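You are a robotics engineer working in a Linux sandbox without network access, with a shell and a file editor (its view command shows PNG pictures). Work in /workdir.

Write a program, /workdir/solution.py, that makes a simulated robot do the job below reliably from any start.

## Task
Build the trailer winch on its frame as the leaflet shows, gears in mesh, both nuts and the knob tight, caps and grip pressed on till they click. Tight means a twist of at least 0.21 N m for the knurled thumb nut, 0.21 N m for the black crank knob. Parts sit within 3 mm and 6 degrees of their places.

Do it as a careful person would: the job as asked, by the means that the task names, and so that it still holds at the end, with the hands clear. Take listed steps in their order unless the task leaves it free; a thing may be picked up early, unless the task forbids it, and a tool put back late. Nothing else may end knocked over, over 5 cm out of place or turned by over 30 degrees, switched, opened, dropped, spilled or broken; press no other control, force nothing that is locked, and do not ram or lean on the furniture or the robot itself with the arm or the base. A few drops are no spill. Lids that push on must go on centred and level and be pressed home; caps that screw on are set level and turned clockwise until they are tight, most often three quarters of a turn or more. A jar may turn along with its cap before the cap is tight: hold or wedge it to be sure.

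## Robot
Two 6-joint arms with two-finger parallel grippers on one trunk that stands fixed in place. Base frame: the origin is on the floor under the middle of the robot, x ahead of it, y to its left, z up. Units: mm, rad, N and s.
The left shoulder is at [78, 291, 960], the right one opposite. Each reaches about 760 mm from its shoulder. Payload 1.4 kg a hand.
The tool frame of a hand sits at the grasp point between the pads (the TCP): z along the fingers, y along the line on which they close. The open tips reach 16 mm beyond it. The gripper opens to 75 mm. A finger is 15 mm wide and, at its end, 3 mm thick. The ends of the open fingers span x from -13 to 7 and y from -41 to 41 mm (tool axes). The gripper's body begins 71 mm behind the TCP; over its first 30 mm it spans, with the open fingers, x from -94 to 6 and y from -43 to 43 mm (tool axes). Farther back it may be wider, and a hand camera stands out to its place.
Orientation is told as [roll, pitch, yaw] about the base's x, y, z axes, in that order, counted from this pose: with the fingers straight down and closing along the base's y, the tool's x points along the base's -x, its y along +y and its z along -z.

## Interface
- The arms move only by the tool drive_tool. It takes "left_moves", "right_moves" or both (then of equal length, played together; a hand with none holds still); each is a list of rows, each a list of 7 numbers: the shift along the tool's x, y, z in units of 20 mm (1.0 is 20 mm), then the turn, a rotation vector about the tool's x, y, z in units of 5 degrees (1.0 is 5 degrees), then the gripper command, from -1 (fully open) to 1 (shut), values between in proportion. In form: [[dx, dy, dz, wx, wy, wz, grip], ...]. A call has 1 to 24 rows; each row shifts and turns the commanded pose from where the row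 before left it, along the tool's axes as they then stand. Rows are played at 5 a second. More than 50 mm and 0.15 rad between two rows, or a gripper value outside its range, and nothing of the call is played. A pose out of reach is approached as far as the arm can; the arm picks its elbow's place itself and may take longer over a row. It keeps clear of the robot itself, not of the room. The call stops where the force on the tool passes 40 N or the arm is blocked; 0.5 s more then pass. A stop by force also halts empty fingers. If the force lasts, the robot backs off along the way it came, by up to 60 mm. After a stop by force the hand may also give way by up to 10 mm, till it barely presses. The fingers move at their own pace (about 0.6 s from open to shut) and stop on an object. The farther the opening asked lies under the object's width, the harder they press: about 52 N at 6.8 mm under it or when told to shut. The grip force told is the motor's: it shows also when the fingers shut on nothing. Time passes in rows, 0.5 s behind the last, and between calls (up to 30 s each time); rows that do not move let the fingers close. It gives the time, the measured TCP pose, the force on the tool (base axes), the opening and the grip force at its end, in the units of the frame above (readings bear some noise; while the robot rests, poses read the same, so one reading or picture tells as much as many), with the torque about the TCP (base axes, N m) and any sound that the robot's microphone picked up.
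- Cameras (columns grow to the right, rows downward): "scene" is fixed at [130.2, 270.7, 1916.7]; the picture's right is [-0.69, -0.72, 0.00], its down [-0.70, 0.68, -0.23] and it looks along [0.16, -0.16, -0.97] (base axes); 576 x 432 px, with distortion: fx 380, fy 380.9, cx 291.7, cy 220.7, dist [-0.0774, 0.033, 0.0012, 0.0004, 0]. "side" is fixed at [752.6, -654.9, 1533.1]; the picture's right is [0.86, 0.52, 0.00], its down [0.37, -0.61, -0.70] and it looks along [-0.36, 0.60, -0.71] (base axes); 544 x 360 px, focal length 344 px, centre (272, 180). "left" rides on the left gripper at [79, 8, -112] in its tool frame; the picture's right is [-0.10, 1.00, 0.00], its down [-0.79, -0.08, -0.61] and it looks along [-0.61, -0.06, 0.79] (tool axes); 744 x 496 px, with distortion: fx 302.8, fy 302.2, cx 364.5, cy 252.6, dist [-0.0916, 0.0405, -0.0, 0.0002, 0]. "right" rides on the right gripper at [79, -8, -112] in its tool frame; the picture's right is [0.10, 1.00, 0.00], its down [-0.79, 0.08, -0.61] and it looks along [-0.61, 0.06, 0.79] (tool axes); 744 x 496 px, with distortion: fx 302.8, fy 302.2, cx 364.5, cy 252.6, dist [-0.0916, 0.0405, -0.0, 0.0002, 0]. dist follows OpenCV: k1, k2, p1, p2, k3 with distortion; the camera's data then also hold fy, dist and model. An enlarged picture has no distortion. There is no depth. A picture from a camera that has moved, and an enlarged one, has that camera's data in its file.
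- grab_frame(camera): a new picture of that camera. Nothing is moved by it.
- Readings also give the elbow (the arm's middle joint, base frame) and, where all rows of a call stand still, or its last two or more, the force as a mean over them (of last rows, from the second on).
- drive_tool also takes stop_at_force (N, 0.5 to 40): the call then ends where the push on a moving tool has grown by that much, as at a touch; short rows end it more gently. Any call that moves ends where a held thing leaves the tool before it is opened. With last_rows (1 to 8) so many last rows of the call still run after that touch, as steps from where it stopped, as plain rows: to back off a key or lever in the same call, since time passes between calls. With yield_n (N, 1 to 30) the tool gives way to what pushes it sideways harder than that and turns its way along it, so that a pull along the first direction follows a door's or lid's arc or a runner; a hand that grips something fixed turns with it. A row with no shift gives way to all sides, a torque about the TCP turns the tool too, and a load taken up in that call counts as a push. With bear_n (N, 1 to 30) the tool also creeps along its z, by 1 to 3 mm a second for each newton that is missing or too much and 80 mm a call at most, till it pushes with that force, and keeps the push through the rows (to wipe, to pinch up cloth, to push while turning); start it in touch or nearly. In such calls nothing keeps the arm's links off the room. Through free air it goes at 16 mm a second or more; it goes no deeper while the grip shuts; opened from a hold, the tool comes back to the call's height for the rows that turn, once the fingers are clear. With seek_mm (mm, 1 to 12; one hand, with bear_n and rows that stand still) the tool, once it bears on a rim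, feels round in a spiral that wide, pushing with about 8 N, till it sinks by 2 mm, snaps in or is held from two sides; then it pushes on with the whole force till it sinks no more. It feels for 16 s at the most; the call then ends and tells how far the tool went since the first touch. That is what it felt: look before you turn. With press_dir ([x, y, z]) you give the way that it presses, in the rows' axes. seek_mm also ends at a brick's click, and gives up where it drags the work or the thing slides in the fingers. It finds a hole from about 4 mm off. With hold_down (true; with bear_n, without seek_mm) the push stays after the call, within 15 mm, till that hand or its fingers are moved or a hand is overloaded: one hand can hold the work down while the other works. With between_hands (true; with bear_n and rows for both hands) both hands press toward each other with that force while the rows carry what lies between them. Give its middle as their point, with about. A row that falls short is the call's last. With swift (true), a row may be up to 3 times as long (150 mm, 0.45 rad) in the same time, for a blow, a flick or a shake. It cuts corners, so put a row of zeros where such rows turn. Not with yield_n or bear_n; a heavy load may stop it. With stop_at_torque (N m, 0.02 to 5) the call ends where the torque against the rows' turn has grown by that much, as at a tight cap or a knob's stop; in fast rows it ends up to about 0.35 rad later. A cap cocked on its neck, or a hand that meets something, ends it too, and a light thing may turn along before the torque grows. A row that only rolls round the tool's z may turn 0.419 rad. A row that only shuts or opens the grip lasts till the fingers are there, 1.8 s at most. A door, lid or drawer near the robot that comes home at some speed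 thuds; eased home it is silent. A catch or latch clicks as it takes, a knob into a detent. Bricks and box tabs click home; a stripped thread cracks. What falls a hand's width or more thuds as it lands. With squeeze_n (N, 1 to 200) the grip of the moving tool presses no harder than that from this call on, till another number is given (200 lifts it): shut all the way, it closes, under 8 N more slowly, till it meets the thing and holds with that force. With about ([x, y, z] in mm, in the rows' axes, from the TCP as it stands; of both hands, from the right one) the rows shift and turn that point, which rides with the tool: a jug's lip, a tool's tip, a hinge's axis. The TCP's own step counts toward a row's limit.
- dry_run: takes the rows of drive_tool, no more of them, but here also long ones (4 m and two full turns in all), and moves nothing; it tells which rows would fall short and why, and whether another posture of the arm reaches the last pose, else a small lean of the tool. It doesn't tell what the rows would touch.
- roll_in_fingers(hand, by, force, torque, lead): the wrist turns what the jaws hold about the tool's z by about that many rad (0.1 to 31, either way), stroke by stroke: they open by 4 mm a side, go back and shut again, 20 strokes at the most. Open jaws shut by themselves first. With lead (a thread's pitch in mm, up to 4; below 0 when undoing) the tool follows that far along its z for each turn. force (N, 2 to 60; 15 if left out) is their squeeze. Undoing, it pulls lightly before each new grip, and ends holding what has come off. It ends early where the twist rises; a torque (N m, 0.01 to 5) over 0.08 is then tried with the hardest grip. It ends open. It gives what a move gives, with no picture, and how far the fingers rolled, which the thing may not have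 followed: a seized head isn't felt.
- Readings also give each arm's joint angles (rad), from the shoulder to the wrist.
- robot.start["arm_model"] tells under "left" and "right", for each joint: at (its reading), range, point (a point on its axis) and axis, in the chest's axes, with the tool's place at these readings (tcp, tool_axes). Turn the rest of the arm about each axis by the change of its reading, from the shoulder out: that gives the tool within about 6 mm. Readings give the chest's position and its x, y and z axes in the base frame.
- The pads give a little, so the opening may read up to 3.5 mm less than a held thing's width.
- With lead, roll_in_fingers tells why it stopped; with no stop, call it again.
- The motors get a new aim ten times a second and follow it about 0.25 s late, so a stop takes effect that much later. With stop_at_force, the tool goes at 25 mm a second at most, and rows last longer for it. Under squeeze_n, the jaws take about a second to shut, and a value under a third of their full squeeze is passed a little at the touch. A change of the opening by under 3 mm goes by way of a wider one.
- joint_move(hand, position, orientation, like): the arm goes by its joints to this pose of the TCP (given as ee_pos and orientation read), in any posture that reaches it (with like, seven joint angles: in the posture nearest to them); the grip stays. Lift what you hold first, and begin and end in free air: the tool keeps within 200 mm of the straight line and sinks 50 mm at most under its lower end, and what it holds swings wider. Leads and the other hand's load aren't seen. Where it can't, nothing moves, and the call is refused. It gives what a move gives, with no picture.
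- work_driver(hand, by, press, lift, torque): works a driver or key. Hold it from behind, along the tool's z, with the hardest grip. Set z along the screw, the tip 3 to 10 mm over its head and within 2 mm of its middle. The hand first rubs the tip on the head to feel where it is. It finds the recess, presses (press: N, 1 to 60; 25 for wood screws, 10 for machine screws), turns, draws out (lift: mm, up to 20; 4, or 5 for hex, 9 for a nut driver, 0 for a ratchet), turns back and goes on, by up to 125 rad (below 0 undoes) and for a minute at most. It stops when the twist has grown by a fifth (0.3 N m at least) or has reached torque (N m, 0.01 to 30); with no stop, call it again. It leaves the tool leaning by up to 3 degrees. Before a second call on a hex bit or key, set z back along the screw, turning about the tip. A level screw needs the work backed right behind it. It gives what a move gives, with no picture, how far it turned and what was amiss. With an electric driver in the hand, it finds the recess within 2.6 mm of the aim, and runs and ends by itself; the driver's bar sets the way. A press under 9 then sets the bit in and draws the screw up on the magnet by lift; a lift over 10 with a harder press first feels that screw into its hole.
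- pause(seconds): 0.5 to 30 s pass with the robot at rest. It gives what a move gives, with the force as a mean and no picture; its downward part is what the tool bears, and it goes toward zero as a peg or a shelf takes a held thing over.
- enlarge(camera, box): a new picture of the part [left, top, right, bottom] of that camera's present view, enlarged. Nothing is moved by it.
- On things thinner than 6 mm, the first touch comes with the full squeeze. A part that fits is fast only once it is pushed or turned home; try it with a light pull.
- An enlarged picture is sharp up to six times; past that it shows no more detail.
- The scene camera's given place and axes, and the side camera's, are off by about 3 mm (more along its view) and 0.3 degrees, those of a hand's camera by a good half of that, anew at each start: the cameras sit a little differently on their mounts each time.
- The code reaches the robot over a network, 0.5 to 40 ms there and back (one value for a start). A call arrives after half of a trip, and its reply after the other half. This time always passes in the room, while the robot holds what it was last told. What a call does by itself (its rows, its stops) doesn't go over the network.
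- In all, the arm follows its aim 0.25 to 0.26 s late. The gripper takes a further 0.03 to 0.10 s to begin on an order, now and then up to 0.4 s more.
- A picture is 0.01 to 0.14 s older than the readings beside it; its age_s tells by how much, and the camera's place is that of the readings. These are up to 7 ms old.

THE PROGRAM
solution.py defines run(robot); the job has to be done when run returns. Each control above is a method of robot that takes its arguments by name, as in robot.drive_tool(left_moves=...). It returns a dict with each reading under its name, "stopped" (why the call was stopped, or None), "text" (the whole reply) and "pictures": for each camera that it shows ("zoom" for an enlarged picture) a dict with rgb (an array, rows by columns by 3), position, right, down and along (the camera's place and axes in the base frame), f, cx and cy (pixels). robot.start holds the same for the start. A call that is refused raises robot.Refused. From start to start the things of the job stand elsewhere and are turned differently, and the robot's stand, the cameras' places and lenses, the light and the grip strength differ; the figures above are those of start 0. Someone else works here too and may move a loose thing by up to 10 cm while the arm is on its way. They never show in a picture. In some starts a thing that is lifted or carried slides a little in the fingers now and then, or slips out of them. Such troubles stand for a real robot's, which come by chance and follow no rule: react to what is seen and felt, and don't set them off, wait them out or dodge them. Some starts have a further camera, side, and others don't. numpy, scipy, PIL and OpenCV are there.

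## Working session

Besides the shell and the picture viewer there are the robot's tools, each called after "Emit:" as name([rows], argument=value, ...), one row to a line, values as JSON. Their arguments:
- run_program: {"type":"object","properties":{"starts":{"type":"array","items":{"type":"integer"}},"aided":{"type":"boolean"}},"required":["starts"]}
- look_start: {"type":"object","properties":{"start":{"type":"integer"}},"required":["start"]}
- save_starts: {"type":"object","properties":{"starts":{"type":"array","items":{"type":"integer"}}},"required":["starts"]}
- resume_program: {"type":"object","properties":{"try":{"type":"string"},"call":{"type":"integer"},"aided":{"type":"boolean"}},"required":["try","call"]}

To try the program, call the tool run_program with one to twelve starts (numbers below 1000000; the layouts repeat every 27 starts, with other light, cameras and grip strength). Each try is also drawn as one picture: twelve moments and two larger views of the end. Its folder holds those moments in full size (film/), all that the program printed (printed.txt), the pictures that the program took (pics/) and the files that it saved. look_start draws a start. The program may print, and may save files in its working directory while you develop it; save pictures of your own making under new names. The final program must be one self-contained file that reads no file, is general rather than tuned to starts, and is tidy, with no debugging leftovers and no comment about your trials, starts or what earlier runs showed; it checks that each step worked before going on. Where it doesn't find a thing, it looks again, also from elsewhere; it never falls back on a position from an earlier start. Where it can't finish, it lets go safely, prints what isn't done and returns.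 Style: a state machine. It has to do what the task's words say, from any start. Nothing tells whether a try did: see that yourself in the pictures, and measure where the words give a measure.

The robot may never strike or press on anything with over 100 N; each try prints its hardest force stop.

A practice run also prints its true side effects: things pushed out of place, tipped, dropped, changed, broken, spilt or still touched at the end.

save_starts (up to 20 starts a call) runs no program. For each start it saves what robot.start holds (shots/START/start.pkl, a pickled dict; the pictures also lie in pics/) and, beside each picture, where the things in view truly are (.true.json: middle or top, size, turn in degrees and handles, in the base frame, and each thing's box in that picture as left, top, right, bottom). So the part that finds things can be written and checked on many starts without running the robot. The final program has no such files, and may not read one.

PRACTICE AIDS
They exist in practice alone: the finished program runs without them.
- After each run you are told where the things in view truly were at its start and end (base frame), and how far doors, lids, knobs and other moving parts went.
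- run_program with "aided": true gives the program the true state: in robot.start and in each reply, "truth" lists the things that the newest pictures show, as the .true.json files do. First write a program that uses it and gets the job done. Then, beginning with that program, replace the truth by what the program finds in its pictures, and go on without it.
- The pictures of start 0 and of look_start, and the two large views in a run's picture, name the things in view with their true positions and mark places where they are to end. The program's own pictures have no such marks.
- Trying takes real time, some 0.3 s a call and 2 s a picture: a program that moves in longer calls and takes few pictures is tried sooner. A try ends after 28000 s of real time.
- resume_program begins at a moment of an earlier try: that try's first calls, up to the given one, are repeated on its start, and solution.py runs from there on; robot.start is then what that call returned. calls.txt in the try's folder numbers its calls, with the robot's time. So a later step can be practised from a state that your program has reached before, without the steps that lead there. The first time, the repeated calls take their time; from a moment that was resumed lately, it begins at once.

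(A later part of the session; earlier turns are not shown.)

Emit:
run_program(starts=[0,1,2,3,4,5,6,7,8,20,23,26], aided=true)

```text
start 0: the program ran to its end; ended at 1001 s after 512 calls; force stops 0; side effects: none; picture: runs/029_start0/film.png
truly, at the start (base frame, mm): nylon thrust washer middle [337.0, 473.0, 760.0], turned -88.0 degrees; nylon thrust washer middle [338.0, 417.0, 760.0], turned -88.0 degrees; geared strap drum middle [599.0, 124.0, 765.0], turned -6.0 degrees; drum cheek middle [596.0, 285.0, 746.0], turned -173.0 degrees; pinion shaft middle [559.0, -45.0, 809.0], turned -128.0 degrees; ratchet ring middle [322.0, 553.0, 745.0], turned -22.0 degrees; red pawl middle [623.0, -127.0, 745.0], turned 139.0 degrees; spacer tube middle [362.0, 1.0, 775.0], turned -31.0 degrees; spacer tube middle [401.0, -257.0, 775.0], turned 161.0 degrees; upper side plate middle [442.0, 514.0, 756.0], turned -78.0 degrees; bronze bush middle [365.0, 255.0, 746.0], turned 122.0 degrees; winch crank middle [493.0, -198.0, 765.0], turned -69.0 degrees; knurled thumb nut middle [433.0, -45.0, 747.0], turned -30.0 degrees; knurled thumb nut middle [636.0, 4.0, 747.0], turned 112.0 degrees; black crank knob middle [553.0, -373.0, 748.0], turned 40.0 degrees; yellow pawl cap middle [442.0, -303.0, 746.0], turned -103.0 degrees
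truly, at the end (base frame, mm): nylon thrust washer middle [337.0, 473.0, 760.0], turned -88.0 degrees; nylon thrust washer middle [338.0, 417.0, 760.0], turned -88.0 degrees; geared strap drum middle [599.0, 124.0, 765.0], turned -6.0 degrees; drum cheek middle [596.0, 285.0, 746.0], turned -173.0 degrees; pinion shaft middle [559.0, -45.0, 809.0], turned -128.0 degrees; ratchet ring middle [322.0, 553.0, 745.0], turned -22.0 degrees; red pawl middle [623.0, -127.0, 745.0], turned 139.0 degrees; spacer tube middle [362.0, 1.0, 775.0], turned -31.0 degrees; spacer tube middle [401.0, -257.0, 775.0], turned 161.0 degrees; upper side plate middle [442.0, 514.0, 756.0], turned -78.0 degrees; bronze bush middle [336.0, 159.0, 746.0], turned 120.0 degrees; winch crank middle [343.0, -303.0, 752.0], turned -99.0 degrees; knurled thumb nut middle [433.0, -45.0, 747.0], turned -30.0 degrees; knurled thumb nut middle [636.0, 4.0, 747.0], turned 112.0 degrees; black crank knob middle [553.0, -373.0, 748.0], turned 40.0 degrees; yellow pawl cap middle [442.0, -303.0, 746.0], turned -103.0 degrees
src/g_arm.py", line 262, in drive
    reply = self.robot.drive_tool(**{f"{self.hand}_moves": rows}, squeeze_n=self.squeeze, **options)
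  File "/workdir/dev/hook.py", line 11, in f
    if s.time>CAP: raise TimeoutError('sim cap')
                   ^^^^^^^^^^^^^^^^^^^^^^^^^^^^^
TimeoutError: sim cap

start 1: the program ran to its end; ended at 649 s after 431 calls; force stops 0; side effects: none; picture: runs/029_start1/film.png
truly, at the start (base frame, mm): nylon thrust washer middle [352.0, 271.0, 760.0], turned -95.0 degrees; nylon thrust washer middle [347.0, 215.0, 760.0], turned -95.0 degrees; geared strap drum middle [343.0, 65.0, 765.0], turned -62.0 degrees; drum cheek middle [681.0, 391.0, 746.0], turned 65.0 degrees; pinion shaft middle [511.0, -220.0, 809.0], turned -80.0 degrees; ratchet ring middle [375.0, 466.0, 745.0], turned 110.0 degrees; red pawl middle [585.0, -145.0, 745.0], turned 159.0 degrees; spacer tube middle [328.0, -44.0, 775.0], turned -157.0 degrees; spacer tube middle [558.0, -380.0, 775.0], turned -124.0 degrees; upper side plate middle [453.0, 294.0, 756.0], turned -80.0 degrees; bronze bush middle [358.0, 385.0, 746.0], turned -43.0 degrees; winch crank middle [381.0, -380.0, 765.0], turned 151.0 degrees; knurled thumb nut middle [446.0, -255.0, 747.0], turned 63.0 degrees; knurled thumb nut middle [616.0, -388.0, 747.0], turned -17.0 degrees; black crank knob middle [626.0, -233.0, 748.0], turned 72.0 degrees; yellow pawl cap middle [385.0, -451.0, 746.0], turned -26.0 degrees
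truly, at the end (base frame, mm): nylon thrust washer middle [352.0, 271.0, 760.0], turned -95.0 degrees; nylon thrust washer middle [347.0, 215.0, 760.0], turned -95.0 degrees; geared strap drum middle [343.0, 65.0, 765.0], turned -62.0 degrees; drum cheek middle [681.0, 391.0, 746.0], turned 65.0 degrees; pinion shaft middle [511.0, -220.0, 809.0], turned -80.0 degrees; ratchet ring middle [375.0, 466.0, 745.0], turned 110.0 degrees; red pawl middle [377.0, -222.0, 745.0], turned 24.0 degrees; spacer tube middle [328.0, -44.0, 775.0], turned -157.0 degrees; spacer tube middle [558.0, -380.0, 775.0], turned -124.0 degrees; upper side plate middle [453.0, 294.0, 756.0], turned -80.0 degrees; bronze bush middle [358.0, 385.0, 746.0], turned -43.0 degrees; winch crank middle [381.0, -380.0, 765.0], turned 151.0 degrees; knurled thumb nut middle [352.0, -97.0, 747.0], turned 107.0 degrees; knurled thumb nut middle [616.0, -388.0, 747.0], turned -17.0 degrees; black crank knob middle [626.0, -233.0, 748.0], turned 72.0 degrees; yellow pawl cap middle [385.0, -451.0, 746.0], turned -26.0 degrees
The winch is built.

start 2: the program ran to its end; ended at 598 s after 320 calls; force stops 0; side effects: none; picture: runs/029_start2/film.png
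truly, at the start (base frame, mm): nylon thrust washer middle [319.0, 336.0, 760.0], turned -114.0 degrees; nylon thrust washer middle [297.0, 285.0, 760.0], turned -114.0 degrees; geared strap drum middle [299.0, 80.0, 765.0], turned -43.0 degrees; drum cheek middle [602.0, 244.0, 746.0], turned 99.0 degrees; pinion shaft middle [488.0, -184.0, 809.0], turned -80.0 degrees; ratchet ring middle [269.0, 429.0, 745.0], turned 118.0 degrees; red pawl middle [576.0, -211.0, 745.0], turned -48.0 degrees; spacer tube middle [429.0, -391.0, 775.0], turned -121.0 degrees; spacer tube middle [615.0, -331.0, 775.0], turned 117.0 degrees; upper side plate middle [417.0, 343.0, 756.0], turned -103.0 degrees; bronze bush middle [361.0, 545.0, 746.0], turned 120.0 degrees; winch crank middle [376.0, -228.0, 765.0], turned -68.0 degrees; knurled thumb nut middle [529.0, -78.0, 747.0], turned -178.0 degrees; knurled thumb nut middle [441.0, -340.0, 747.0], turned -167.0 degrees; black crank knob middle [546.0, -370.0, 748.0], turned 76.0 degrees; yellow pawl cap middle [573.0, -481.0, 746.0], turned -137.0 degrees
truly, at the end (base frame, mm): nylon thrust washer middle [319.0, 336.0, 760.0], turned -114.0 degrees; nylon thrust washer middle [297.0, 285.0, 760.0], turned -114.0 degrees; geared strap drum middle [299.0, 80.0, 765.0], turned -43.0 degrees; drum cheek middle [602.0, 244.0, 746.0], turned 99.0 degrees; pinion shaft middle [488.0, -184.0, 809.0], turned -80.0 degrees; ratchet ring middle [279.0, -460.0, 745.0], turned 134.0 degrees; red pawl middle [576.0, -211.0, 745.0], turned -48.0 degrees; spacer tube middle [429.0, -391.0, 775.0], turned -121.0 degrees; spacer tube middle [615.0, -331.0, 775.0], turned 117.0 degrees; upper side plate middle [417.0, 343.0, 756.0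], turned -103.0 degrees; bronze bush middle [361.0, 545.0, 746.0], turned 120.0 degrees; winch crank middle [376.0, -228.0, 765.0], turned -68.0 degrees; knurled thumb nut middle [529.0, -78.0, 747.0], turned -178.0 degrees; knurled thumb nut middle [441.0, -340.0, 747.0], turned -167.0 degrees; black crank knob middle [546.0, -370.0, 748.0], turned 76.0 degrees; yellow pawl cap middle [572.0, -477.0, 746.0], turned -137.0 degrees
The winch is built.

start 3: the program ran to its end; ended at 384 s after 266 calls; force stops 0; side effects: none; picture: runs/029_start3/film.png
truly, at the start (base frame, mm): nylon thrust washer middle [324.0, 256.0, 760.0], turned -79.0 degrees; nylon thrust washer middle [335.0, 201.0, 760.0], turned -79.0 degrees; geared strap drum middle [602.0, 155.0, 765.0], turned -7.0 degrees; drum cheek middle [620.0, 336.0, 746.0], turned 115.0 degrees; pinion shaft middle [523.0, -190.0, 809.0], turned -121.0 degrees; ratchet ring middle [326.0, 85.0, 745.0], turned -18.0 degrees; red pawl middle [418.0, -336.0, 745.0], turned 147.0 degrees; spacer tube middle [373.0, -7.0, 775.0], turned 81.0 degrees; spacer tube middle [366.0, -311.0, 775.0], turned 1.0 degrees; upper side plate middle [422.0, 372.0, 756.0], turned -92.0 degrees; bronze bush middle [349.0, 470.0, 746.0], turned -128.0 degrees; winch crank middle [404.0, -188.0, 765.0], turned 97.0 degrees; knurled thumb nut middle [602.0, -154.0, 747.0], turned 162.0 degrees; knurled thumb nut middle [572.0, -279.0, 747.0], turned 117.0 degrees; black crank knob middle [512.0, -323.0, 748.0], turned -123.0 degrees; yellow pawl cap middle [461.0, -187.0, 746.0], turned -99.0 degrees
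truly, at the end (base frame, mm): nylon thrust washer middle [324.0, 256.0, 760.0], turned -79.0 degrees; nylon thrust washer middle [335.0, 201.0, 760.0], turned -79.0 degrees; geared strap drum middle [602.0, 155.0, 765.0], turned -7.0 degrees; drum cheek middle [620.0, 336.0, 746.0], turned 115.0 degrees; pinion shaft middle [523.0, -190.0, 809.0], turned -121.0 degrees; ratchet ring middle [326.0, 85.0, 745.0], turned -18.0 degrees; red pawl middle [418.0, -336.0, 745.0], turned 147.0 degrees; spacer tube middle [373.0, -7.0, 775.0], turned 81.0 degrees; spacer tube middle [366.0, -311.0, 775.0], turned 1.0 degrees; upper side plate middle [422.0, 372.0, 756.0], turned -92.0 degrees; bronze bush middle [349.0, 470.0, 746.0], turned -128.0 degrees; winch crank middle [404.0, -188.0, 765.0], turned 97.0 degrees; knurled thumb nut middle [343.0, -81.0, 747.0], turned -163.0 degrees; knurled thumb nut middle [572.0, -279.0, 747.0], turned 117.0 degrees; black crank knob middle [512.0, -323.0, 748.0], turned -123.0 degrees; yellow pawl cap middle [475.0, -415.0, 746.0], turned -121.0 degrees
The winch is built.

start 4: the program ran to its end; ended at 551 s after 342 calls; force stops 0; side effects: none; picture: runs/029_start4/film.png
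truly, at the start (base frame, mm): nylon thrust washer middle [344.0, 438.0, 760.0], turned -85.0 degrees; nylon thrust washer middle [348.0, 382.0, 760.0], turned -85.0 degrees; geared strap drum middle [593.0, 175.0, 765.0], turned 100.0 degrees; drum cheek middle [538.0, 420.0, 746.0], turned -92.0 degrees; pinion shaft middle [606.0, -44.0, 809.0], turned -127.0 degrees; ratchet ring middle [350.0, 312.0, 745.0], turned -64.0 degrees; red pawl middle [713.0, -199.0, 745.0], turned -38.0 degrees; spacer tube middle [357.0, 33.0, 775.0], turned -83.0 degrees; spacer tube middle [594.0, -146.0, 775.0], turned 78.0 degrees; upper side plate middle [441.0, 490.0, 756.0], turned -88.0 degrees; bronze bush middle [331.0, 518.0, 746.0], turned -2.0 degrees; winch crank middle [336.0, 179.0, 765.0], turned 103.0 degrees; knurled thumb nut middle [355.0, -92.0, 747.0], turned 44.0 degrees; knurled thumb nut middle [460.0, -255.0, 747.0], turned -10.0 degrees; black crank knob middle [435.0, -71.0, 748.0], turned -75.0 degrees; yellow pawl cap middle [642.0, -312.0, 746.0], turned 176.0 degrees
truly, at the end (base frame, mm): nylon thrust washer middle [344.0, 438.0, 760.0], turned -85.0 degrees; nylon thrust washer middle [348.0, 382.0, 760.0], turned -85.0 degrees; geared strap drum middle [593.0, 175.0, 765.0], turned 100.0 degrees; drum cheek middle [538.0, 420.0, 746.0], turned -92.0 degrees; pinion shaft middle [606.0, -44.0, 809.0], turned -127.0 degrees; ratchet ring middle [347.0, 312.0, 745.0], turned -64.0 degrees; red pawl middle [713.0, -199.0, 745.0], turned -38.0 degrees; spacer tube middle [357.0, 33.0, 775.0], turned -83.0 degrees; spacer tube middle [594.0, -146.0, 775.0], turned 78.0 degrees; upper side plate middle [441.0, 490.0, 756.0], turned -88.0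 degrees; bronze bush middle [331.0, 518.0, 746.0], turned -2.0 degrees; winch crank middle [336.0, 179.0, 765.0], turned 103.0 degrees; knurled thumb nut middle [355.0, -92.0, 747.0], turned 44.0 degrees; knurled thumb nut middle [460.0, -255.0, 747.0], turned -10.0 degrees; black crank knob middle [435.0, -71.0, 748.0], turned -75.0 degrees; yellow pawl cap middle [642.0, -312.0, 746.0], turned 176.0 degrees
The winch is built.

start 5: the program ran to its end; ended at 644 s after 338 calls; force stops 0; side effects: none; picture: runs/029_start5/film.png
truly, at the start (base frame, mm): nylon thrust washer middle [346.0, 351.0, 760.0], turned -116.0 degrees; nylon thrust washer middle [322.0, 300.0, 760.0], turned -116.0 degrees; geared strap drum middle [583.0, 273.0, 765.0], turned 116.0 degrees; drum cheek middle [553.0, 554.0, 746.0], turned -3.0 degrees; pinion shaft middle [523.0, -36.0, 809.0], turned -98.0 degrees; ratchet ring middle [497.0, 673.0, 745.0], turned 131.0 degrees; red pawl middle [516.0, -172.0, 745.0], turned -81.0 degrees; spacer tube middle [604.0, 162.0, 775.0], turned 114.0 degrees; spacer tube middle [722.0, -247.0, 775.0], turned 19.0 degrees; upper side plate middle [438.0, 469.0, 756.0], turned -98.0 degrees; bronze bush middle [526.0, 425.0, 746.0], turned -4.0 degrees; winch crank middle [411.0, -102.0, 765.0], turned -36.0 degrees; knurled thumb nut middle [361.0, 199.0, 747.0], turned -54.0 degrees; knurled thumb nut middle [401.0, -219.0, 747.0], turned -163.0 degrees; black crank knob middle [604.0, -258.0, 748.0], turned 91.0 degrees; yellow pawl cap middle [643.0, -136.0, 746.0], turned 85.0 degrees
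truly, at the end (base frame, mm): nylon thrust washer middle [346.0, 351.0, 760.0], turned -116.0 degrees; nylon thrust washer middle [322.0, 300.0, 760.0], turned -116.0 degrees; geared strap drum middle [583.0, 273.0, 765.0], turned 116.0 degrees; drum cheek middle [553.0, 554.0, 746.0], turned -3.0 degrees; pinion shaft middle [523.0, -36.0, 809.0], turned -98.0 degrees; ratchet ring middle [497.0, 673.0, 745.0], turned 131.0 degrees; red pawl middle [516.0, -172.0, 745.0], turned -81.0 degrees; spacer tube middle [604.0, 162.0, 775.0], turned 114.0 degrees; spacer tube middle [722.0, -247.0, 775.0], turned 19.0 degrees; upper side plate middle [438.0, 469.0, 756.0], turned -98.0 degrees; bronze bush middle [517.0, 424.0, 746.0], turned -5.0 degrees; winch crank middle [411.0, -102.0, 765.0], turned -36.0 degrees; knurled thumb nut middle [361.0, 199.0, 747.0], turned -54.0 degrees; knurled thumb nut middle [401.0, -219.0, 747.0], turned -163.0 degrees; black crank knob middle [329.0, 75.0, 748.0], turned 33.0 degrees; yellow pawl cap middle [643.0, -136.0, 746.0], turned 85.0 degrees
The winch is built.

start 6: the program ran to its end; ended at 1002 s after 612 calls; force stops 0; side effects: none; picture: runs/029_start6/film.png
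truly, at the start (base frame, mm): nylon thrust washer middle [266.0, 353.0, 760.0], turned -90.0 degrees; nylon thrust washer middle [266.0, 297.0, 760.0], turned -90.0 degrees; geared strap drum middle [263.0, 149.0, 765.0], turned 125.0 degrees; drum cheek middle [689.0, 400.0, 746.0], turned -122.0 degrees; pinion shaft middle [485.0, -171.0, 809.0], turned -55.0 degrees; ratchet ring middle [532.0, 151.0, 745.0], turned -53.0 degrees; red pawl middle [310.0, -315.0, 745.0], turned 103.0 degrees; spacer tube middle [271.0, 15.0, 775.0], turned -131.0 degrees; spacer tube middle [361.0, -425.0, 775.0], turned 136.0 degrees; upper side plate middle [395.0, 398.0, 756.0], turned -103.0 degrees; bronze bush middle [293.0, 445.0, 746.0], turned 37.0 degrees; winch crank middle [317.0, -130.0, 765.0], turned -179.0 degrees; knurled thumb nut middle [572.0, -391.0, 747.0], turned -10.0 degrees; knurled thumb nut middle [546.0, 69.0, 747.0], turned -111.0 degrees; black crank knob middle [415.0, -258.0, 748.0], turned 77.0 degrees; yellow pawl cap middle [553.0, -225.0, 746.0], turned 102.0 degrees
truly, at the end (base frame, mm): nylon thrust washer middle [266.0, 353.0, 760.0], turned -90.0 degrees; nylon thrust washer middle [266.0, 297.0, 760.0], turned -90.0 degrees; geared strap drum middle [307.0, 514.0, 775.0], turned 23.0 degrees; drum cheek middle [340.0, 436.0, 747.0], turned 102.0 degrees; pinion shaft middle [485.0, -171.0, 809.0], turned -55.0 degrees; ratchet ring middle [532.0, 151.0, 745.0], turned -53.0 degrees; red pawl middle [310.0, -315.0, 745.0], turned 103.0 degrees; spacer tube middle [271.0, 15.0, 775.0], turned -131.0 degrees; spacer tube middle [361.0, -425.0, 775.0], turned 136.0 degrees; upper side plate middle [394.0, 414.0, 756.0], turned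 -106.0 degrees; bronze bush middle [293.0, 445.0, 746.0], turned 37.0 degrees; winch crank middle [317.0, -130.0, 765.0], turned -179.0 degrees; knurled thumb nut middle [572.0, -391.0, 747.0], turned -10.0 degrees; knurled thumb nut middle [546.0, 69.0, 747.0], turned -111.0 degrees; black crank knob middle [415.0, -258.0, 748.0], turned 77.0 degrees; yellow pawl cap middle [553.0, -225.0, 746.0], turned 102.0 degrees
src/g_arm.py", line 262, in drive
    reply = self.robot.drive_tool(**{f"{self.hand}_moves": rows}, squeeze_n=self.squeeze, **options)
  File "/workdir/dev/hook.py", line 11, in f
    if s.time>CAP: raise TimeoutError('sim cap')
                   ^^^^^^^^^^^^^^^^^^^^^^^^^^^^^
TimeoutError: sim cap

start 7: the program ran to its end; ended at 901 s after 525 calls; force stops 0; side effects: none; picture: runs/029_start7/film.png
truly, at the start (base frame, mm): nylon thrust washer middle [340.0, 508.0, 760.0], turned -87.0 degrees; nylon thrust washer middle [343.0, 452.0, 760.0], turned -87.0 degrees; geared strap drum middle [591.0, 279.0, 765.0], turned -86.0 degrees; drum cheek middle [590.0, 435.0, 746.0], turned 180.0 degrees; pinion shaft middle [624.0, 53.0, 809.0], turned -117.0 degrees; ratchet ring middle [456.0, 711.0, 745.0], turned -151.0 degrees; red pawl middle [688.0, -136.0, 745.0], turned -95.0 degrees; spacer tube middle [280.0, 54.0, 775.0], turned -64.0 degrees; spacer tube middle [480.0, -94.0, 775.0], turned -161.0 degrees; upper side plate middle [440.0, 523.0, 756.0], turned -89.0 degrees; bronze bush middle [561.0, 572.0, 746.0], turned -165.0 degrees; winch crank middle [339.0, 190.0, 765.0], turned 120.0 degrees; knurled thumb nut middle [388.0, 35.0, 747.0], turned -57.0 degrees; knurled thumb nut middle [362.0, -67.0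, 747.0], turned 109.0 degrees; black crank knob middle [304.0, -57.0, 748.0], turned -137.0 degrees; yellow pawl cap middle [331.0, -220.0, 746.0], turned -43.0 degrees
truly, at the end (base frame, mm): nylon thrust washer middle [340.0, 508.0, 760.0], turned -87.0 degrees; nylon thrust washer middle [343.0, 452.0, 760.0], turned -87.0 degrees; geared strap drum middle [340.0, 325.0, 775.0], turned 128.0 degrees; drum cheek middle [590.0, 435.0, 746.0], turned 180.0 degrees; pinion shaft middle [624.0, 53.0, 809.0], turned -117.0 degrees; ratchet ring middle [456.0, 711.0, 745.0], turned -151.0 degrees; red pawl middle [688.0, -136.0, 745.0], turned -95.0 degrees; spacer tube middle [280.0, 54.0, 775.0], turned -64.0 degrees; spacer tube middle [480.0, -94.0, 775.0], turned -161.0 degrees; upper side plate middle [440.0, 523.0, 756.0], turned -89.0 degrees; bronze bush middle [561.0, 572.0, 746.0], turned -165.0 degrees; winch crank middle [333.0, 192.0, 765.0], turned 120.0 degrees; knurled thumb nut middle [388.0, 35.0, 747.0], turned -57.0 degrees; knurled thumb nut middle [362.0, -67.0, 747.0], turned 109.0 degrees; black crank knob middle [304.0, -57.0, 748.0], turned -137.0 degrees; yellow pawl cap middle [331.0, -220.0, 746.0], turned -43.0 degrees
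The winch is built.

start 8: the program ran to its end; ended at 506 s after 296 calls; force stops 0; side effects: none; picture: runs/029_start8/film.png
truly, at the start (base frame, mm): nylon thrust washer middle [337.0, 396.0, 760.0], turned -110.0 degrees; nylon thrust washer middle [318.0, 343.0, 760.0], turned -110.0 degrees; geared strap drum middle [563.0, 404.0, 765.0], turned 114.0 degrees; drum cheek middle [680.0, 554.0, 746.0], turned -59.0 degrees; pinion shaft middle [430.0, -81.0, 809.0], turned -104.0 degrees; ratchet ring middle [329.0, 655.0, 745.0], turned -20.0 degrees; red pawl middle [558.0, 17.0, 745.0], turned -81.0 degrees; spacer tube middle [470.0, -176.0, 775.0], turned 97.0 degrees; spacer tube middle [370.0, 48.0, 775.0], turned -105.0 degrees; upper side plate middle [424.0, 470.0, 756.0], turned -83.0 degrees; bronze bush middle [326.0, 499.0, 746.0], turned -93.0 degrees; winch crank middle [627.0, 33.0, 765.0], turned -85.0 degrees; knurled thumb nut middle [608.0, 209.0, 747.0], turned -91.0 degrees; knurled thumb nut middle [335.0, 153.0, 747.0], turned 49.0 degrees; black crank knob middle [395.0, -280.0, 748.0], turned -78.0 degrees; yellow pawl cap middle [588.0, -286.0, 746.0], turned 11.0 degrees
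truly, at the end (base frame, mm): nylon thrust washer middle [337.0, 396.0, 760.0], turned -110.0 degrees; nylon thrust washer middle [318.0, 343.0, 760.0], turned -110.0 degrees; geared strap drum middle [551.0, 399.0, 765.0], turned 114.0 degrees; drum cheek middle [345.0, -21.0, 746.0], turned -81.0 degrees; pinion shaft middle [430.0, -81.0, 809.0], turned -104.0 degrees; ratchet ring middle [329.0, 655.0, 745.0], turned -20.0 degrees; red pawl middle [558.0, 17.0, 745.0], turned -81.0 degrees; spacer tube middle [470.0, -176.0, 775.0], turned 97.0 degrees; spacer tube middle [370.0, 48.0, 775.0], turned -105.0 degrees; upper side plate middle [424.0, 470.0, 756.0], turned -83.0 degrees; bronze bush middle [326.0, 499.0, 746.0], turned -93.0 degrees; winch crank middle [627.0, 33.0, 765.0], turned -85.0 degrees; knurled thumb nut middle [608.0, 209.0, 747.0], turned -91.0 degrees; knurled thumb nut middle [335.0, 153.0, 747.0], turned 49.0 degrees; black crank knob middle [396.0, -277.0, 748.0], turned -79.0 degrees; yellow pawl cap middle [588.0, -286.0, 746.0], turned 11.0 degrees
The winch is built.

start 20: the program ran to its end; ended at 889 s after 478 calls; force stops 0; side effects: none; picture: runs/029_start20/film.png
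truly, at the start (base frame, mm): nylon thrust washer middle [347.0, 301.0, 760.0], turned -92.0 degrees; nylon thrust washer middle [345.0, 246.0, 760.0], turned -92.0 degrees; geared strap drum middle [563.0, 277.0, 765.0], turned -106.0 degrees; drum cheek middle [543.0, 437.0, 746.0], turned 131.0 degrees; pinion shaft middle [602.0, -114.0, 809.0], turned -101.0 degrees; ratchet ring middle [328.0, 459.0, 745.0], turned -5.0 degrees; red pawl middle [592.0, -328.0, 745.0], turned 10.0 degrees; spacer tube middle [555.0, -215.0, 775.0], turned 126.0 degrees; spacer tube middle [639.0, -176.0, 775.0], turned -27.0 degrees; upper side plate middle [435.0, 365.0, 756.0], turned -90.0 degrees; bronze bush middle [434.0, 520.0, 746.0], turned -174.0 degrees; winch crank middle [385.0, -178.0, 765.0], turned 55.0 degrees; knurled thumb nut middle [322.0, -292.0, 747.0], turned -88.0 degrees; knurled thumb nut middle [591.0, 12.0, 747.0], turned -97.0 degrees; black crank knob middle [348.0, 33.0, 748.0], turned 132.0 degrees; yellow pawl cap middle [317.0, -350.0, 746.0], turned -158.0 degrees
truly, at the end (base frame, mm): nylon thrust washer middle [347.0, 301.0, 760.0], turned -92.0 degrees; nylon thrust washer middle [345.0, 246.0, 760.0], turned -92.0 degrees; geared strap drum middle [563.0, 277.0, 765.0], turned -106.0 degrees; drum cheek middle [543.0, 437.0, 746.0], turned 131.0 degrees; pinion shaft middle [602.0, -114.0, 809.0], turned -101.0 degrees; ratchet ring middle [328.0, 459.0, 745.0], turned -5.0 degrees; red pawl middle [592.0, -328.0, 745.0], turned 10.0 degrees; spacer tube middle [470.0, -45.0, 799.0], turned 141.0 degrees; spacer tube middle [470.0, 165.0, 799.0], turned 1.0 degrees; upper side plate middle [470.0, 60.0, 836.0], turned -90.0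 degrees; bronze bush middle [434.0, 520.0, 746.0], turned -174.0 degrees; winch crank middle [385.0, -178.0, 765.0], turned 55.0 degrees; knurled thumb nut middle [470.0, -45.0, 845.0], turned 157.0 degrees; knurled thumb nut middle [470.0, 165.0, 845.0], turned -152.0 degrees; black crank knob middle [348.0, 33.0, 748.0], turned 132.0 degrees; yellow pawl cap middle [317.0, -350.0, 746.0], turned -158.0 degrees
The winch is built.

start 23: the program ran to its end; ended at 656 s after 392 calls; force stops 0; side effects: none; picture: runs/029_start23/film.png
truly, at the start (base frame, mm): nylon thrust washer middle [406.0, 337.0, 760.0], turned -87.0 degrees; nylon thrust washer middle [409.0, 281.0, 760.0], turned -87.0 degrees; geared strap drum middle [403.0, 151.0, 765.0], turned -92.0 degrees; drum cheek middle [480.0, 576.0, 746.0], turned 77.0 degrees; pinion shaft middle [522.0, -145.0, 809.0], turned -108.0 degrees; ratchet ring middle [626.0, 90.0, 745.0], turned -62.0 degrees; red pawl middle [705.0, -236.0, 745.0], turned -132.0 degrees; spacer tube middle [710.0, -305.0, 775.0], turned 76.0 degrees; spacer tube middle [691.0, 142.0, 775.0], turned -47.0 degrees; upper side plate middle [525.0, 367.0, 756.0], turned -62.0 degrees; bronze bush middle [690.0, 400.0, 746.0], turned -80.0 degrees; winch crank middle [661.0, -107.0, 765.0], turned -58.0 degrees; knurled thumb nut middle [358.0, 15.0, 747.0], turned 78.0 degrees; knurled thumb nut middle [364.0, -98.0, 747.0], turned -180.0 degrees; black crank knob middle [418.0, 61.0, 748.0], turned 169.0 degrees; yellow pawl cap middle [412.0, -107.0, 746.0], turned 116.0 degrees
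truly, at the end (base frame, mm): nylon thrust washer middle [406.0, 337.0, 760.0], turned -87.0 degrees; nylon thrust washer middle [409.0, 281.0, 760.0], turned -87.0 degrees; geared strap drum middle [403.0, 151.0, 765.0], turned -92.0 degrees; drum cheek middle [480.0, 576.0, 746.0], turned 77.0 degrees; pinion shaft middle [522.0, -145.0, 809.0], turned -108.0 degrees; ratchet ring middle [626.0, 90.0, 745.0], turned -62.0 degrees; red pawl middle [499.0, 1.0, 780.0], turned -86.0 degrees; spacer tube middle [520.0, -45.0, 799.0], turned 107.0 degrees; spacer tube middle [520.0, 165.0, 799.0], turned -30.0 degrees; upper side plate middle [520.0, 60.0, 836.0], turned -90.0 degrees; bronze bush middle [690.0, 400.0, 746.0], turned -80.0 degrees; winch crank middle [661.0, -107.0, 765.0], turned -58.0 degrees; knurled thumb nut middle [358.0, 15.0, 747.0], turned 78.0 degrees; knurled thumb nut middle [364.0, -98.0, 747.0], turned -180.0 degrees; black crank knob middle [418.0, 61.0, 748.0], turned 169.0 degrees; yellow pawl cap middle [500.0, -12.0, 792.0], turned 117.0 degrees
The winch is built.

start 26: the program ran to its end; ended at 530 s after 345 calls; force stops 0; side effects: none; picture: runs/029_start26/film.png
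truly, at the start (base frame, mm): nylon thrust washer middle [365.0, 480.0, 760.0], turned -82.0 degrees; nylon thrust washer middle [372.0, 425.0, 760.0], turned -82.0 degrees; geared strap drum middle [614.0, 441.0, 765.0], turned 52.0 degrees; drum cheek middle [534.0, 701.0, 746.0], turned -126.0 degrees; pinion shaft middle [690.0, 92.0, 809.0], turned -110.0 degrees; ratchet ring middle [383.0, 724.0, 745.0], turned 38.0 degrees; red pawl middle [686.0, -113.0, 745.0], turned -83.0 degrees; spacer tube middle [401.0, -283.0, 775.0], turned -63.0 degrees; spacer tube middle [586.0, -197.0, 775.0], turned -142.0 degrees; upper side plate middle [481.0, 520.0, 756.0], turned -93.0 degrees; bronze bush middle [374.0, 601.0, 746.0], turned -25.0 degrees; winch crank middle [495.0, -116.0, 765.0], turned 80.0 degrees; knurled thumb nut middle [430.0, -5.0, 747.0], turned -171.0 degrees; knurled thumb nut middle [377.0, 248.0, 747.0], turned 7.0 degrees; black crank knob middle [414.0, 185.0, 748.0], turned 172.0 degrees; yellow pawl cap middle [659.0, -12.0, 746.0], turned -63.0 degrees
truly, at the end (base frame, mm): nylon thrust washer middle [365.0, 480.0, 760.0], turned -82.0 degrees; nylon thrust washer middle [372.0, 425.0, 760.0], turned -82.0 degrees; geared strap drum middle [614.0, 441.0, 765.0], turned 52.0 degrees; drum cheek middle [534.0, 701.0, 746.0], turned -126.0 degrees; pinion shaft middle [690.0, 92.0, 809.0], turned -110.0 degrees; ratchet ring middle [383.0, 724.0, 745.0], turned 38.0 degrees; red pawl middle [500.0, 151.0, 780.0], turned -88.0 degrees; spacer tube middle [520.0, 105.0, 799.0], turned -47.0 degrees; spacer tube middle [520.0, 315.0, 799.0], turned -81.0 degrees; upper side plate middle [520.0, 210.0, 836.0], turned -90.0 degrees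; bronze bush middle [374.0, 601.0, 746.0], turned -25.0 degrees; winch crank middle [495.0, -116.0, 765.0], turned 80.0 degrees; knurled thumb nut middle [430.0, -5.0, 747.0], turned -171.0 degrees; knurled thumb nut middle [377.0, 248.0, 747.0], turned 7.0 degrees; black crank knob middle [414.0, 185.0, 748.0], turned 172.0 degrees; yellow pawl cap middle [500.0, 138.0, 791.0], turned -64.0 degrees
The winch is built.
```

```bash
cd /workdir; cat > dev/x.sh <<'EOF'
# righting overview
for d in "$@"; do echo "== $d"; grep -E "MISHAP|SKIPPED|PRACTICE|RESTS|HELD OK|  righting|  flip|thud" $d/notes.txt | sed -E 's/np.float64//g; s/array//g; s/q \[[^]]*\]//g; s/^\[([0-9]+) [0-9]+\] */\1 /; s/(RESTS [a-z ]*\[\([^)]*\), \([^)]*\), \([^)]*\)).*first/\1 first/' | cut -c1-${W:-100}; done
EOF
bash dev/x.sh runs/029_start{0,1,2,3,4,5,8} | head -120
```

```text
== runs/029_start0
42 RESTS bush [(110, 0, 58), (110, 0, 0), (44, 180, 0) first (110, 0, 58)
43 PRACTICE TIP bush 90.0 0.7634462238611157
93 RESTS bush [(81, 90, 43), (78, 90, 58), (64, 90, 28) first (81, 90, 43)
94 PRACTICE TIP bush 172.0 inf
94 righting right 44 cost 0.7 ['tilt 35 ', 'tilt 47 '] lean 8 [ 312.67 -163.03  754.  ] [339.54 159.
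141 RESTS bush [(111, 0, 159), (111, 0, 0), (49, 180, 0) first (111, 0, 159)
142 PRACTICE TIP bush 172.0 inf
156 HELD OK
166 PRACTICE TIP crank 90.0 1.5638648150876322
211 RESTS crank [(10, 0, 9), (10, 0, 0), (0, 90, 93) first (10, 0, 9)
224 MISHAP Lost('the fingers missed the crank') 
248 RESTS crank [(14, 0, 1), (14, 0, 0), (0, 90, 93) first (14, 0, 1)
259 MISHAP Lost('the fingers missed the crank') 
282 RESTS crank [(4, 0, 9), (4, 0, 0), (0, 90, 93) first (4, 0, 9)
301 MISHAP Stopped("something is in the hand's way") 
325 RESTS crank [(13, 0, 3), (13, 0, 0), (0, 90, 93) first (13, 0, 3)
335 MISHAP Lost('the crank is not in sight') 
359 RESTS crank [(12, 0, 5), (12, 0, 0), (0, 90, 93) first (12, 0, 5)
372 MISHAP Lost('the fingers missed the crank') 
395 RESTS crank [(10, 0, 4), (10, 0, 0), (0, 90, 93) first (10, 0, 4)
403 MISHAP Lost('the crank is not in sight') 
430 RESTS crank [(2, 0, 3), (2, 0, 0), (0, 90, 93) first (2, 0, 3)
443 MISHAP Lost('the fingers missed the crank') 
466 RESTS crank [(12, 0, 4), (12, 0, 0), (0, 90, 93) first (12, 0, 4)
479 MISHAP Lost('the fingers missed the crank') 
503 RESTS crank [(9, 0, 5), (9, 0, 0), (0, 90, 93) first (9, 0, 5)
== runs/029_start1
45 RESTS nut [(43, 0, 116), (43, 0, 0), (0, 180, 0) first (43, 0, 116)
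46 PRACTICE TIP nut 90.0 0.8142270843330301
94 RESTS nut [(51, 90, -46), (49, 90, -61), (43, 90, -31) first (51, 90, -46)
95 PRACTICE TIP nut 172.0 2.311986706088095
148 RESTS nut [(26, 180, 0), (0, 90, 165), (0, 90, 150) first (0, 0, 40)
149 righting right 28 cost 7.7 ['tilt 49 ', 'tilt 41 '] lean 90 [356.86 -97.92 753.99] [ 420.56 -206
194 RESTS nut [(36, 90, 94), (28, 90, 79), (27, 90, 109) first (36, 90, 94)
195 righting left 18 cost 2.4 ['tilt 35 ', 'tilt 35 '] lean 20 [ 410.17 -200.97  754.35] [ 357.71 -1
249 RESTS nut [(40, 0, 32), (40, 0, 0), (0, 180, 0) first (40, 0, 32)
267 HELD OK
277 PRACTICE TIP pawl 90.0 2.6583182195171275
329 RESTS pawl [(76, 90, -66), (69, 90, -81), (67, 90, -51) first (76, 90, -66)
330 righting right 26 cost 1.1 ['tilt 35 ', 'tilt 47 '] lean 8 [ 405.63 -211.25  748.98] [ 498.   -4
343 MISHAP Lost('the fingers missed the pawl') 
369 RESTS pawl [(74, 90, -62), (66, 90, -47), (65, 90, -77) first (74, 90, -62)
370 righting right 23 cost 1.9 ['tilt 35 ', 'tilt 47 '] lean 8 [ 393.81 -205.    748.97] [ 460.26 -3
381 MISHAP Lost('the fingers missed the pawl') 
407 RESTS pawl [(71, 0, 140), (71, 0, 0), (0, 90, 174) first (71, 0, 140)
420 HELD OK
== runs/029_start2
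42 RESTS ring [(85, 0, 91), (85, 0, 0), (10, 180, 59) first (85, 0, 91)
43 PRACTICE TIP ring 90.0 1.0431015123297662
90 RESTS ring [(72, 90, 88), (62, 90, 73), (58, 90, 103) first (0, 90, -92)
91 PRACTICE TIP ring 172.0 2.186726952308378
146 RESTS ring [(66, 180, 48), (64, 180, 32), (0, 90, 168) first (64, 180, 32)
147 righting right 11 cost 6.7 ['tilt 49 ', 'tilt 41 '] lean 90 [ 276.65 -121.62  750.  ] [ 281.75 -
190 RESTS ring [(77, 90, 112), (71, 90, 97), (69, 90, 127) first (77, 90, 112)
191 righting right 6 cost 2.3 ['tilt 20 ', 'tilt 38 '] lean 32 [ 279.37 -460.24  758.02] [ 281.56 -4
232 RESTS ring [(41, 0, 0), (41, 0, -66), (0, 180, 14) first (41, 0, -66)
246 HELD OK
269 PRACTICE DROP [ 568.05 -474.35  820.47]
271 MISHAP Lost('the yellow cap has slipped out') 
293 RESTS yellow cap [(50, 0, 133), (50, 0, 0), (28, 180, 0) first (50, 0, 133)
309 HELD OK
== runs/029_start3
45 RESTS yellow cap [(46, 0, 0), (46, 0, -117), (26, 180, 0) first (46, 0, -117)
46 PRACTICE TIP yellow cap 90.0 2.7054379247366303
94 RESTS yellow cap [(45, 90, -90), (44, 90, -75), (43, 90, -60) first (26, 90, 105)
95 PRACTICE TIP yellow cap 172.0 inf
95 righting right 14 cost 0.7 ['tilt 35 ', 'tilt 46 '] lean 8 [ 333.16 -367.53  747.99] [ 479.22 -41
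139 RESTS yellow cap [(47, 0, 138), (47, 0, 0), (27, 180, 0) first (47, 0, 138)
140 PRACTICE TIP yellow cap 172.0 inf
156 HELD OK
179 PRACTICE DROP [ 600.89 -153.57  825.06]
180 REPLY heard: thud
181 MISHAP Lost('the nut has slipped out') 
208 RESTS nut [(49, 0, 133), (49, 0, 0), (0, 180, -1) first (49, 0, 133)
253 HELD OK
== runs/029_start4
44 RESTS blue cap [(63, 0, 0), (63, 0, -119), (26, 180, 0) first (63, 0, -119)
45 PRACTICE TIP blue cap 90.0 1.1317970480065658
92 RESTS blue cap [(45, 90, -47), (45, 90, -62), (44, 90, -32) first (24, 90, 148)
93 PRACTICE TIP blue cap 172.0 3.351583257817951
145 RESTS blue cap [(53, 180, 0), (26, 0, 0), (26, 0, -22) first (26, 0, -22)
146 righting left 12 cost 7.8 ['tilt 52 ', 'tilt 38 '] lean 90 [333.6  -15.49 753.23] [335.41 -24.74
200 RESTS blue cap [(51, 90, 62), (50, 90, 47), (40, 90, -133) first (40, 90, -133)
201 righting left 6 cost 2.5 ['tilt 20 ', 'tilt 38 '] lean 32 [334.27 -23.63 751.47] [317.6   77.46 
254 RESTS blue cap [(68, 0, 106), (68, 0, 0), (31, 180, 0) first (68, 0, 106)
268 HELD OK
293 PRACTICE DROP [356.42 320.32 825.31]
294 REPLY heard: thud
295 MISHAP Lost('the ring has slipped out') 
320 RESTS ring [(82, 0, 0), (81, 0, -32), (0, 180, 56) first (81, 0, -32)
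333 HELD OK
== runs/029_start5
42 RESTS knob [(83, 0, 0), (83, 0, -82), (22, 180, 20) first (83, 0, -82)
43 PRACTICE TIP knob 90.0 0.5664984549824073
91 RESTS knob [(83, 90, -61), (75, 90, -46), (66, 90, -76) first (1, 90, -61)
92 PRACTICE TIP knob 172.0 1.559712140448793
144 RESTS knob [(51, 180, 63), (10, 0, 0), (8, 0, 107) first (8, 0, 107)
145 righting right 20 cost 6.8 ['tilt 49 ', 'tilt 41 '] lean 90 [313.6   85.91 756.02] [ 342.95 -287
197 RESTS knob [(80, 90, 117), (67, 90, 132), (66, 90, 102) first (47, 90, 117)
198 righting right 57 cost 0.7 ['tilt 35 ', 'tilt 47 '] lean 8 [ 347.13 -286.71  756.89] [320.15  78
243 RESTS knob [(95, 0, 0), (95, 0, -147), (2, 180, 32) first (95, 0, -147)
260 HELD OK
286 PRACTICE DROP [510.35 426.66 817.47]
288 MISHAP Lost('the bush has slipped out') 
311 RESTS bush [(109, 0, 35), (109, 0, 0), (44, 180, 0) first (109, 0, 35)
327 HELD OK
== runs/029_start8
42 RESTS cheek [(152, 0, 77), (152, 0, 0), (29, 180, -1) first (152, 0, 77)
43 PRACTICE TIP cheek 110.0 8.018849038790627
90 RESTS cheek [(118, 180, 0), (0, 0, 7), (0, 0, 0) first (0, 0, 7)
91 flip [((2.3), 'left', [28, 28], ([ 331., -185.,  782.])), ((inf), 'left', [10, 18], ([ 331., -185
134 RESTS cheek [(164, 0, -42), (163, 0, 0), (0, 180, 2) first (164, 0, -42)
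151 HELD OK
177 PRACTICE DROP [557.83 393.6  812.88]
179 MISHAP Lost('the drum has slipped out') 
205 RESTS drum [(220, 0, 29), (220, 0, 0), (0, 180, 6) first (220, 0, 29)
219 HELD OK
245 PRACTICE DROP [ 397.3  -282.9   829.23]
247 MISHAP Lost('the knob has slipped out') 
```

```bash
cd /workdir; ls; ls dev src; wc -l src/*.py; cat dev/x.sh; cp -r src dev/src_029
```

```text
dev
pics
runs
shots
solution.py
src
start0
view
dev:
__pycache__
arm0.py
bias.py
c1.py
c2.py
c3.py
c4.py
cam.py
drv.py
drv2.py
drv3.py
e1.py
e2.py
e3.py
e4.py
ed.py
fake.py
fing.py
g1.py
hook.py
ins.py
kin.py
leaf.py
m1.py
m2.py
m3.py
maps
mk_maps.py
n.sh
obs.py
ortho.py
p1.py
p2.py
q1.py
q2.py
q3.py
q4.py
q5.py
q6.py
q7.py
q8.py
r1.py
r2.py
r3.py
r4.py
r5.py
r6.py
r7.py
rp.py
s1.py
s2.py
sheet.py
shp.py
src_023
src_026
src_028
t1.pkl
t1.py
t2.py
t3.pkl
t3.py
t4.py
t5.py
t6.py
t7.py
t8.py
t9.py
tune.py
u1.py
u10.py
u2.py
u3.py
u4.py
u5.py
u6.py
u7.py
u8.py
util.py
v1.py
v2.py
w.sh
worlds
x.sh

src:
__pycache__
a_geometry.py
b_shapes.py
c_parts.py
d_vision.py
e_survey.py
f_tracker.py
g_arm.py
h_scene.py
i_routes.py
j_plans.py
k_steps.py
l_skills.py
m_fastening.py
n_main.py
   166 src/a_geometry.py
   190 src/b_shapes.py
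   210 src/c_parts.py
   222 src/d_vision.py
   172 src/e_survey.py
    64 src/f_tracker.py
   360 src/g_arm.py
   284 src/h_scene.py
   157 src/i_routes.py
   421 src/j_plans.py
    82 src/k_steps.py
   361 src/l_skills.py
   236 src/m_fastening.py
   232 src/n_main.py
  3157 total
# righting overview
for d in "$@"; do echo "== $d"; grep -E "MISHAP|SKIPPED|PRACTICE|RESTS|HELD OK|  righting|  flip|thud" $d/notes.txt | sed -E 's/np.float64//g; s/array//g; s/q \[[^]]*\]//g; s/^\[([0-9]+) [0-9]+\] */\1 /; s/(RESTS [a-z ]*\[\([^)]*\), \([^)]*\), \([^)]*\)).*first/\1 first/' | cut -c1-${W:-100}; done
```

```bash
cd /workdir; bash dev/x.sh runs/029_start6 runs/029_start7 | cut -c1-220 | head -120
```

```text
== runs/029_start6
44 RESTS drum [(220, 0, 0), (220, 0, -40), (0, 180, 8) first (220, 0, -40)
45 PRACTICE TIP drum 105.0 0.6476417954029915
107 MISHAP Lost('the drum is nowhere to be seen') 
147 MISHAP Lost('the drum is nowhere to be seen') 
187 MISHAP Lost('the drum is nowhere to be seen') 
227 MISHAP Lost('the drum is nowhere to be seen') 
267 MISHAP Lost('the drum is nowhere to be seen') 
307 MISHAP Lost('the drum is nowhere to be seen') 
347 MISHAP Lost('the drum is nowhere to be seen') 
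387 MISHAP Lost('the drum is nowhere to be seen') 
426 MISHAP Lost('the drum is nowhere to be seen') 
466 MISHAP Lost('the drum is nowhere to be seen') 
466 SKIPPED
466 PRACTICE TIP cheek 110.0 7.518076316180075
491 MISHAP Stopped('out of reach') 
519 RESTS cheek [(0, 180, -1), (0, 0, 0), (0, 0, -51) first (0, 0, -51)
521 MISHAP Lost('the cheek is not in sight') 
545 RESTS cheek [(0, 180, -1), (0, 0, 0), (0, 0, -47) first (0, 0, -47)
547 MISHAP Lost('the cheek is not in sight') 
572 RESTS cheek [(5, 180, -1), (0, 0, 0), (0, 0, -50) first (0, 0, -50)
573 flip [((2.0), 'left', [35, 18], ([245., 549., 770.])), ((2.1), 'left', [28, 28], ([298., 509., 7
609 RESTS cheek [(5, 180, -1), (0, 0, 0), (0, 0, -63) first (0, 0, -63)
610 flip [((2.3), 'left', [35, 18], ([245., 549., 770.])), ((2.1), 'left', [28, 28], ([298., 509., 7
    flip(self.scene, self.thing, arm, pinch, lay)
== runs/029_start7
46 RESTS drum [(186, 0, 29), (186, 0, 0), (0, 180, 4) first (186, 0, 29)
47 PRACTICE TIP drum 105.0 0.8821163997909907
115 MISHAP Lost('the drum is nowhere to be seen') 
157 MISHAP Lost('the drum is nowhere to be seen') 
201 MISHAP Lost('the drum is nowhere to be seen') 
243 MISHAP Lost('the drum is nowhere to be seen') 
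287 MISHAP Lost('the drum is nowhere to be seen') 
329 MISHAP Lost('the drum is nowhere to be seen') 
372 MISHAP Lost('the drum is nowhere to be seen') 
415 MISHAP Lost('the drum is nowhere to be seen') 
458 MISHAP Lost('the drum is nowhere to be seen') 
500 MISHAP Lost('the drum is nowhere to be seen') 
500 SKIPPED
500 PRACTICE TIP crank 90.0 inf
513 HELD OK
```

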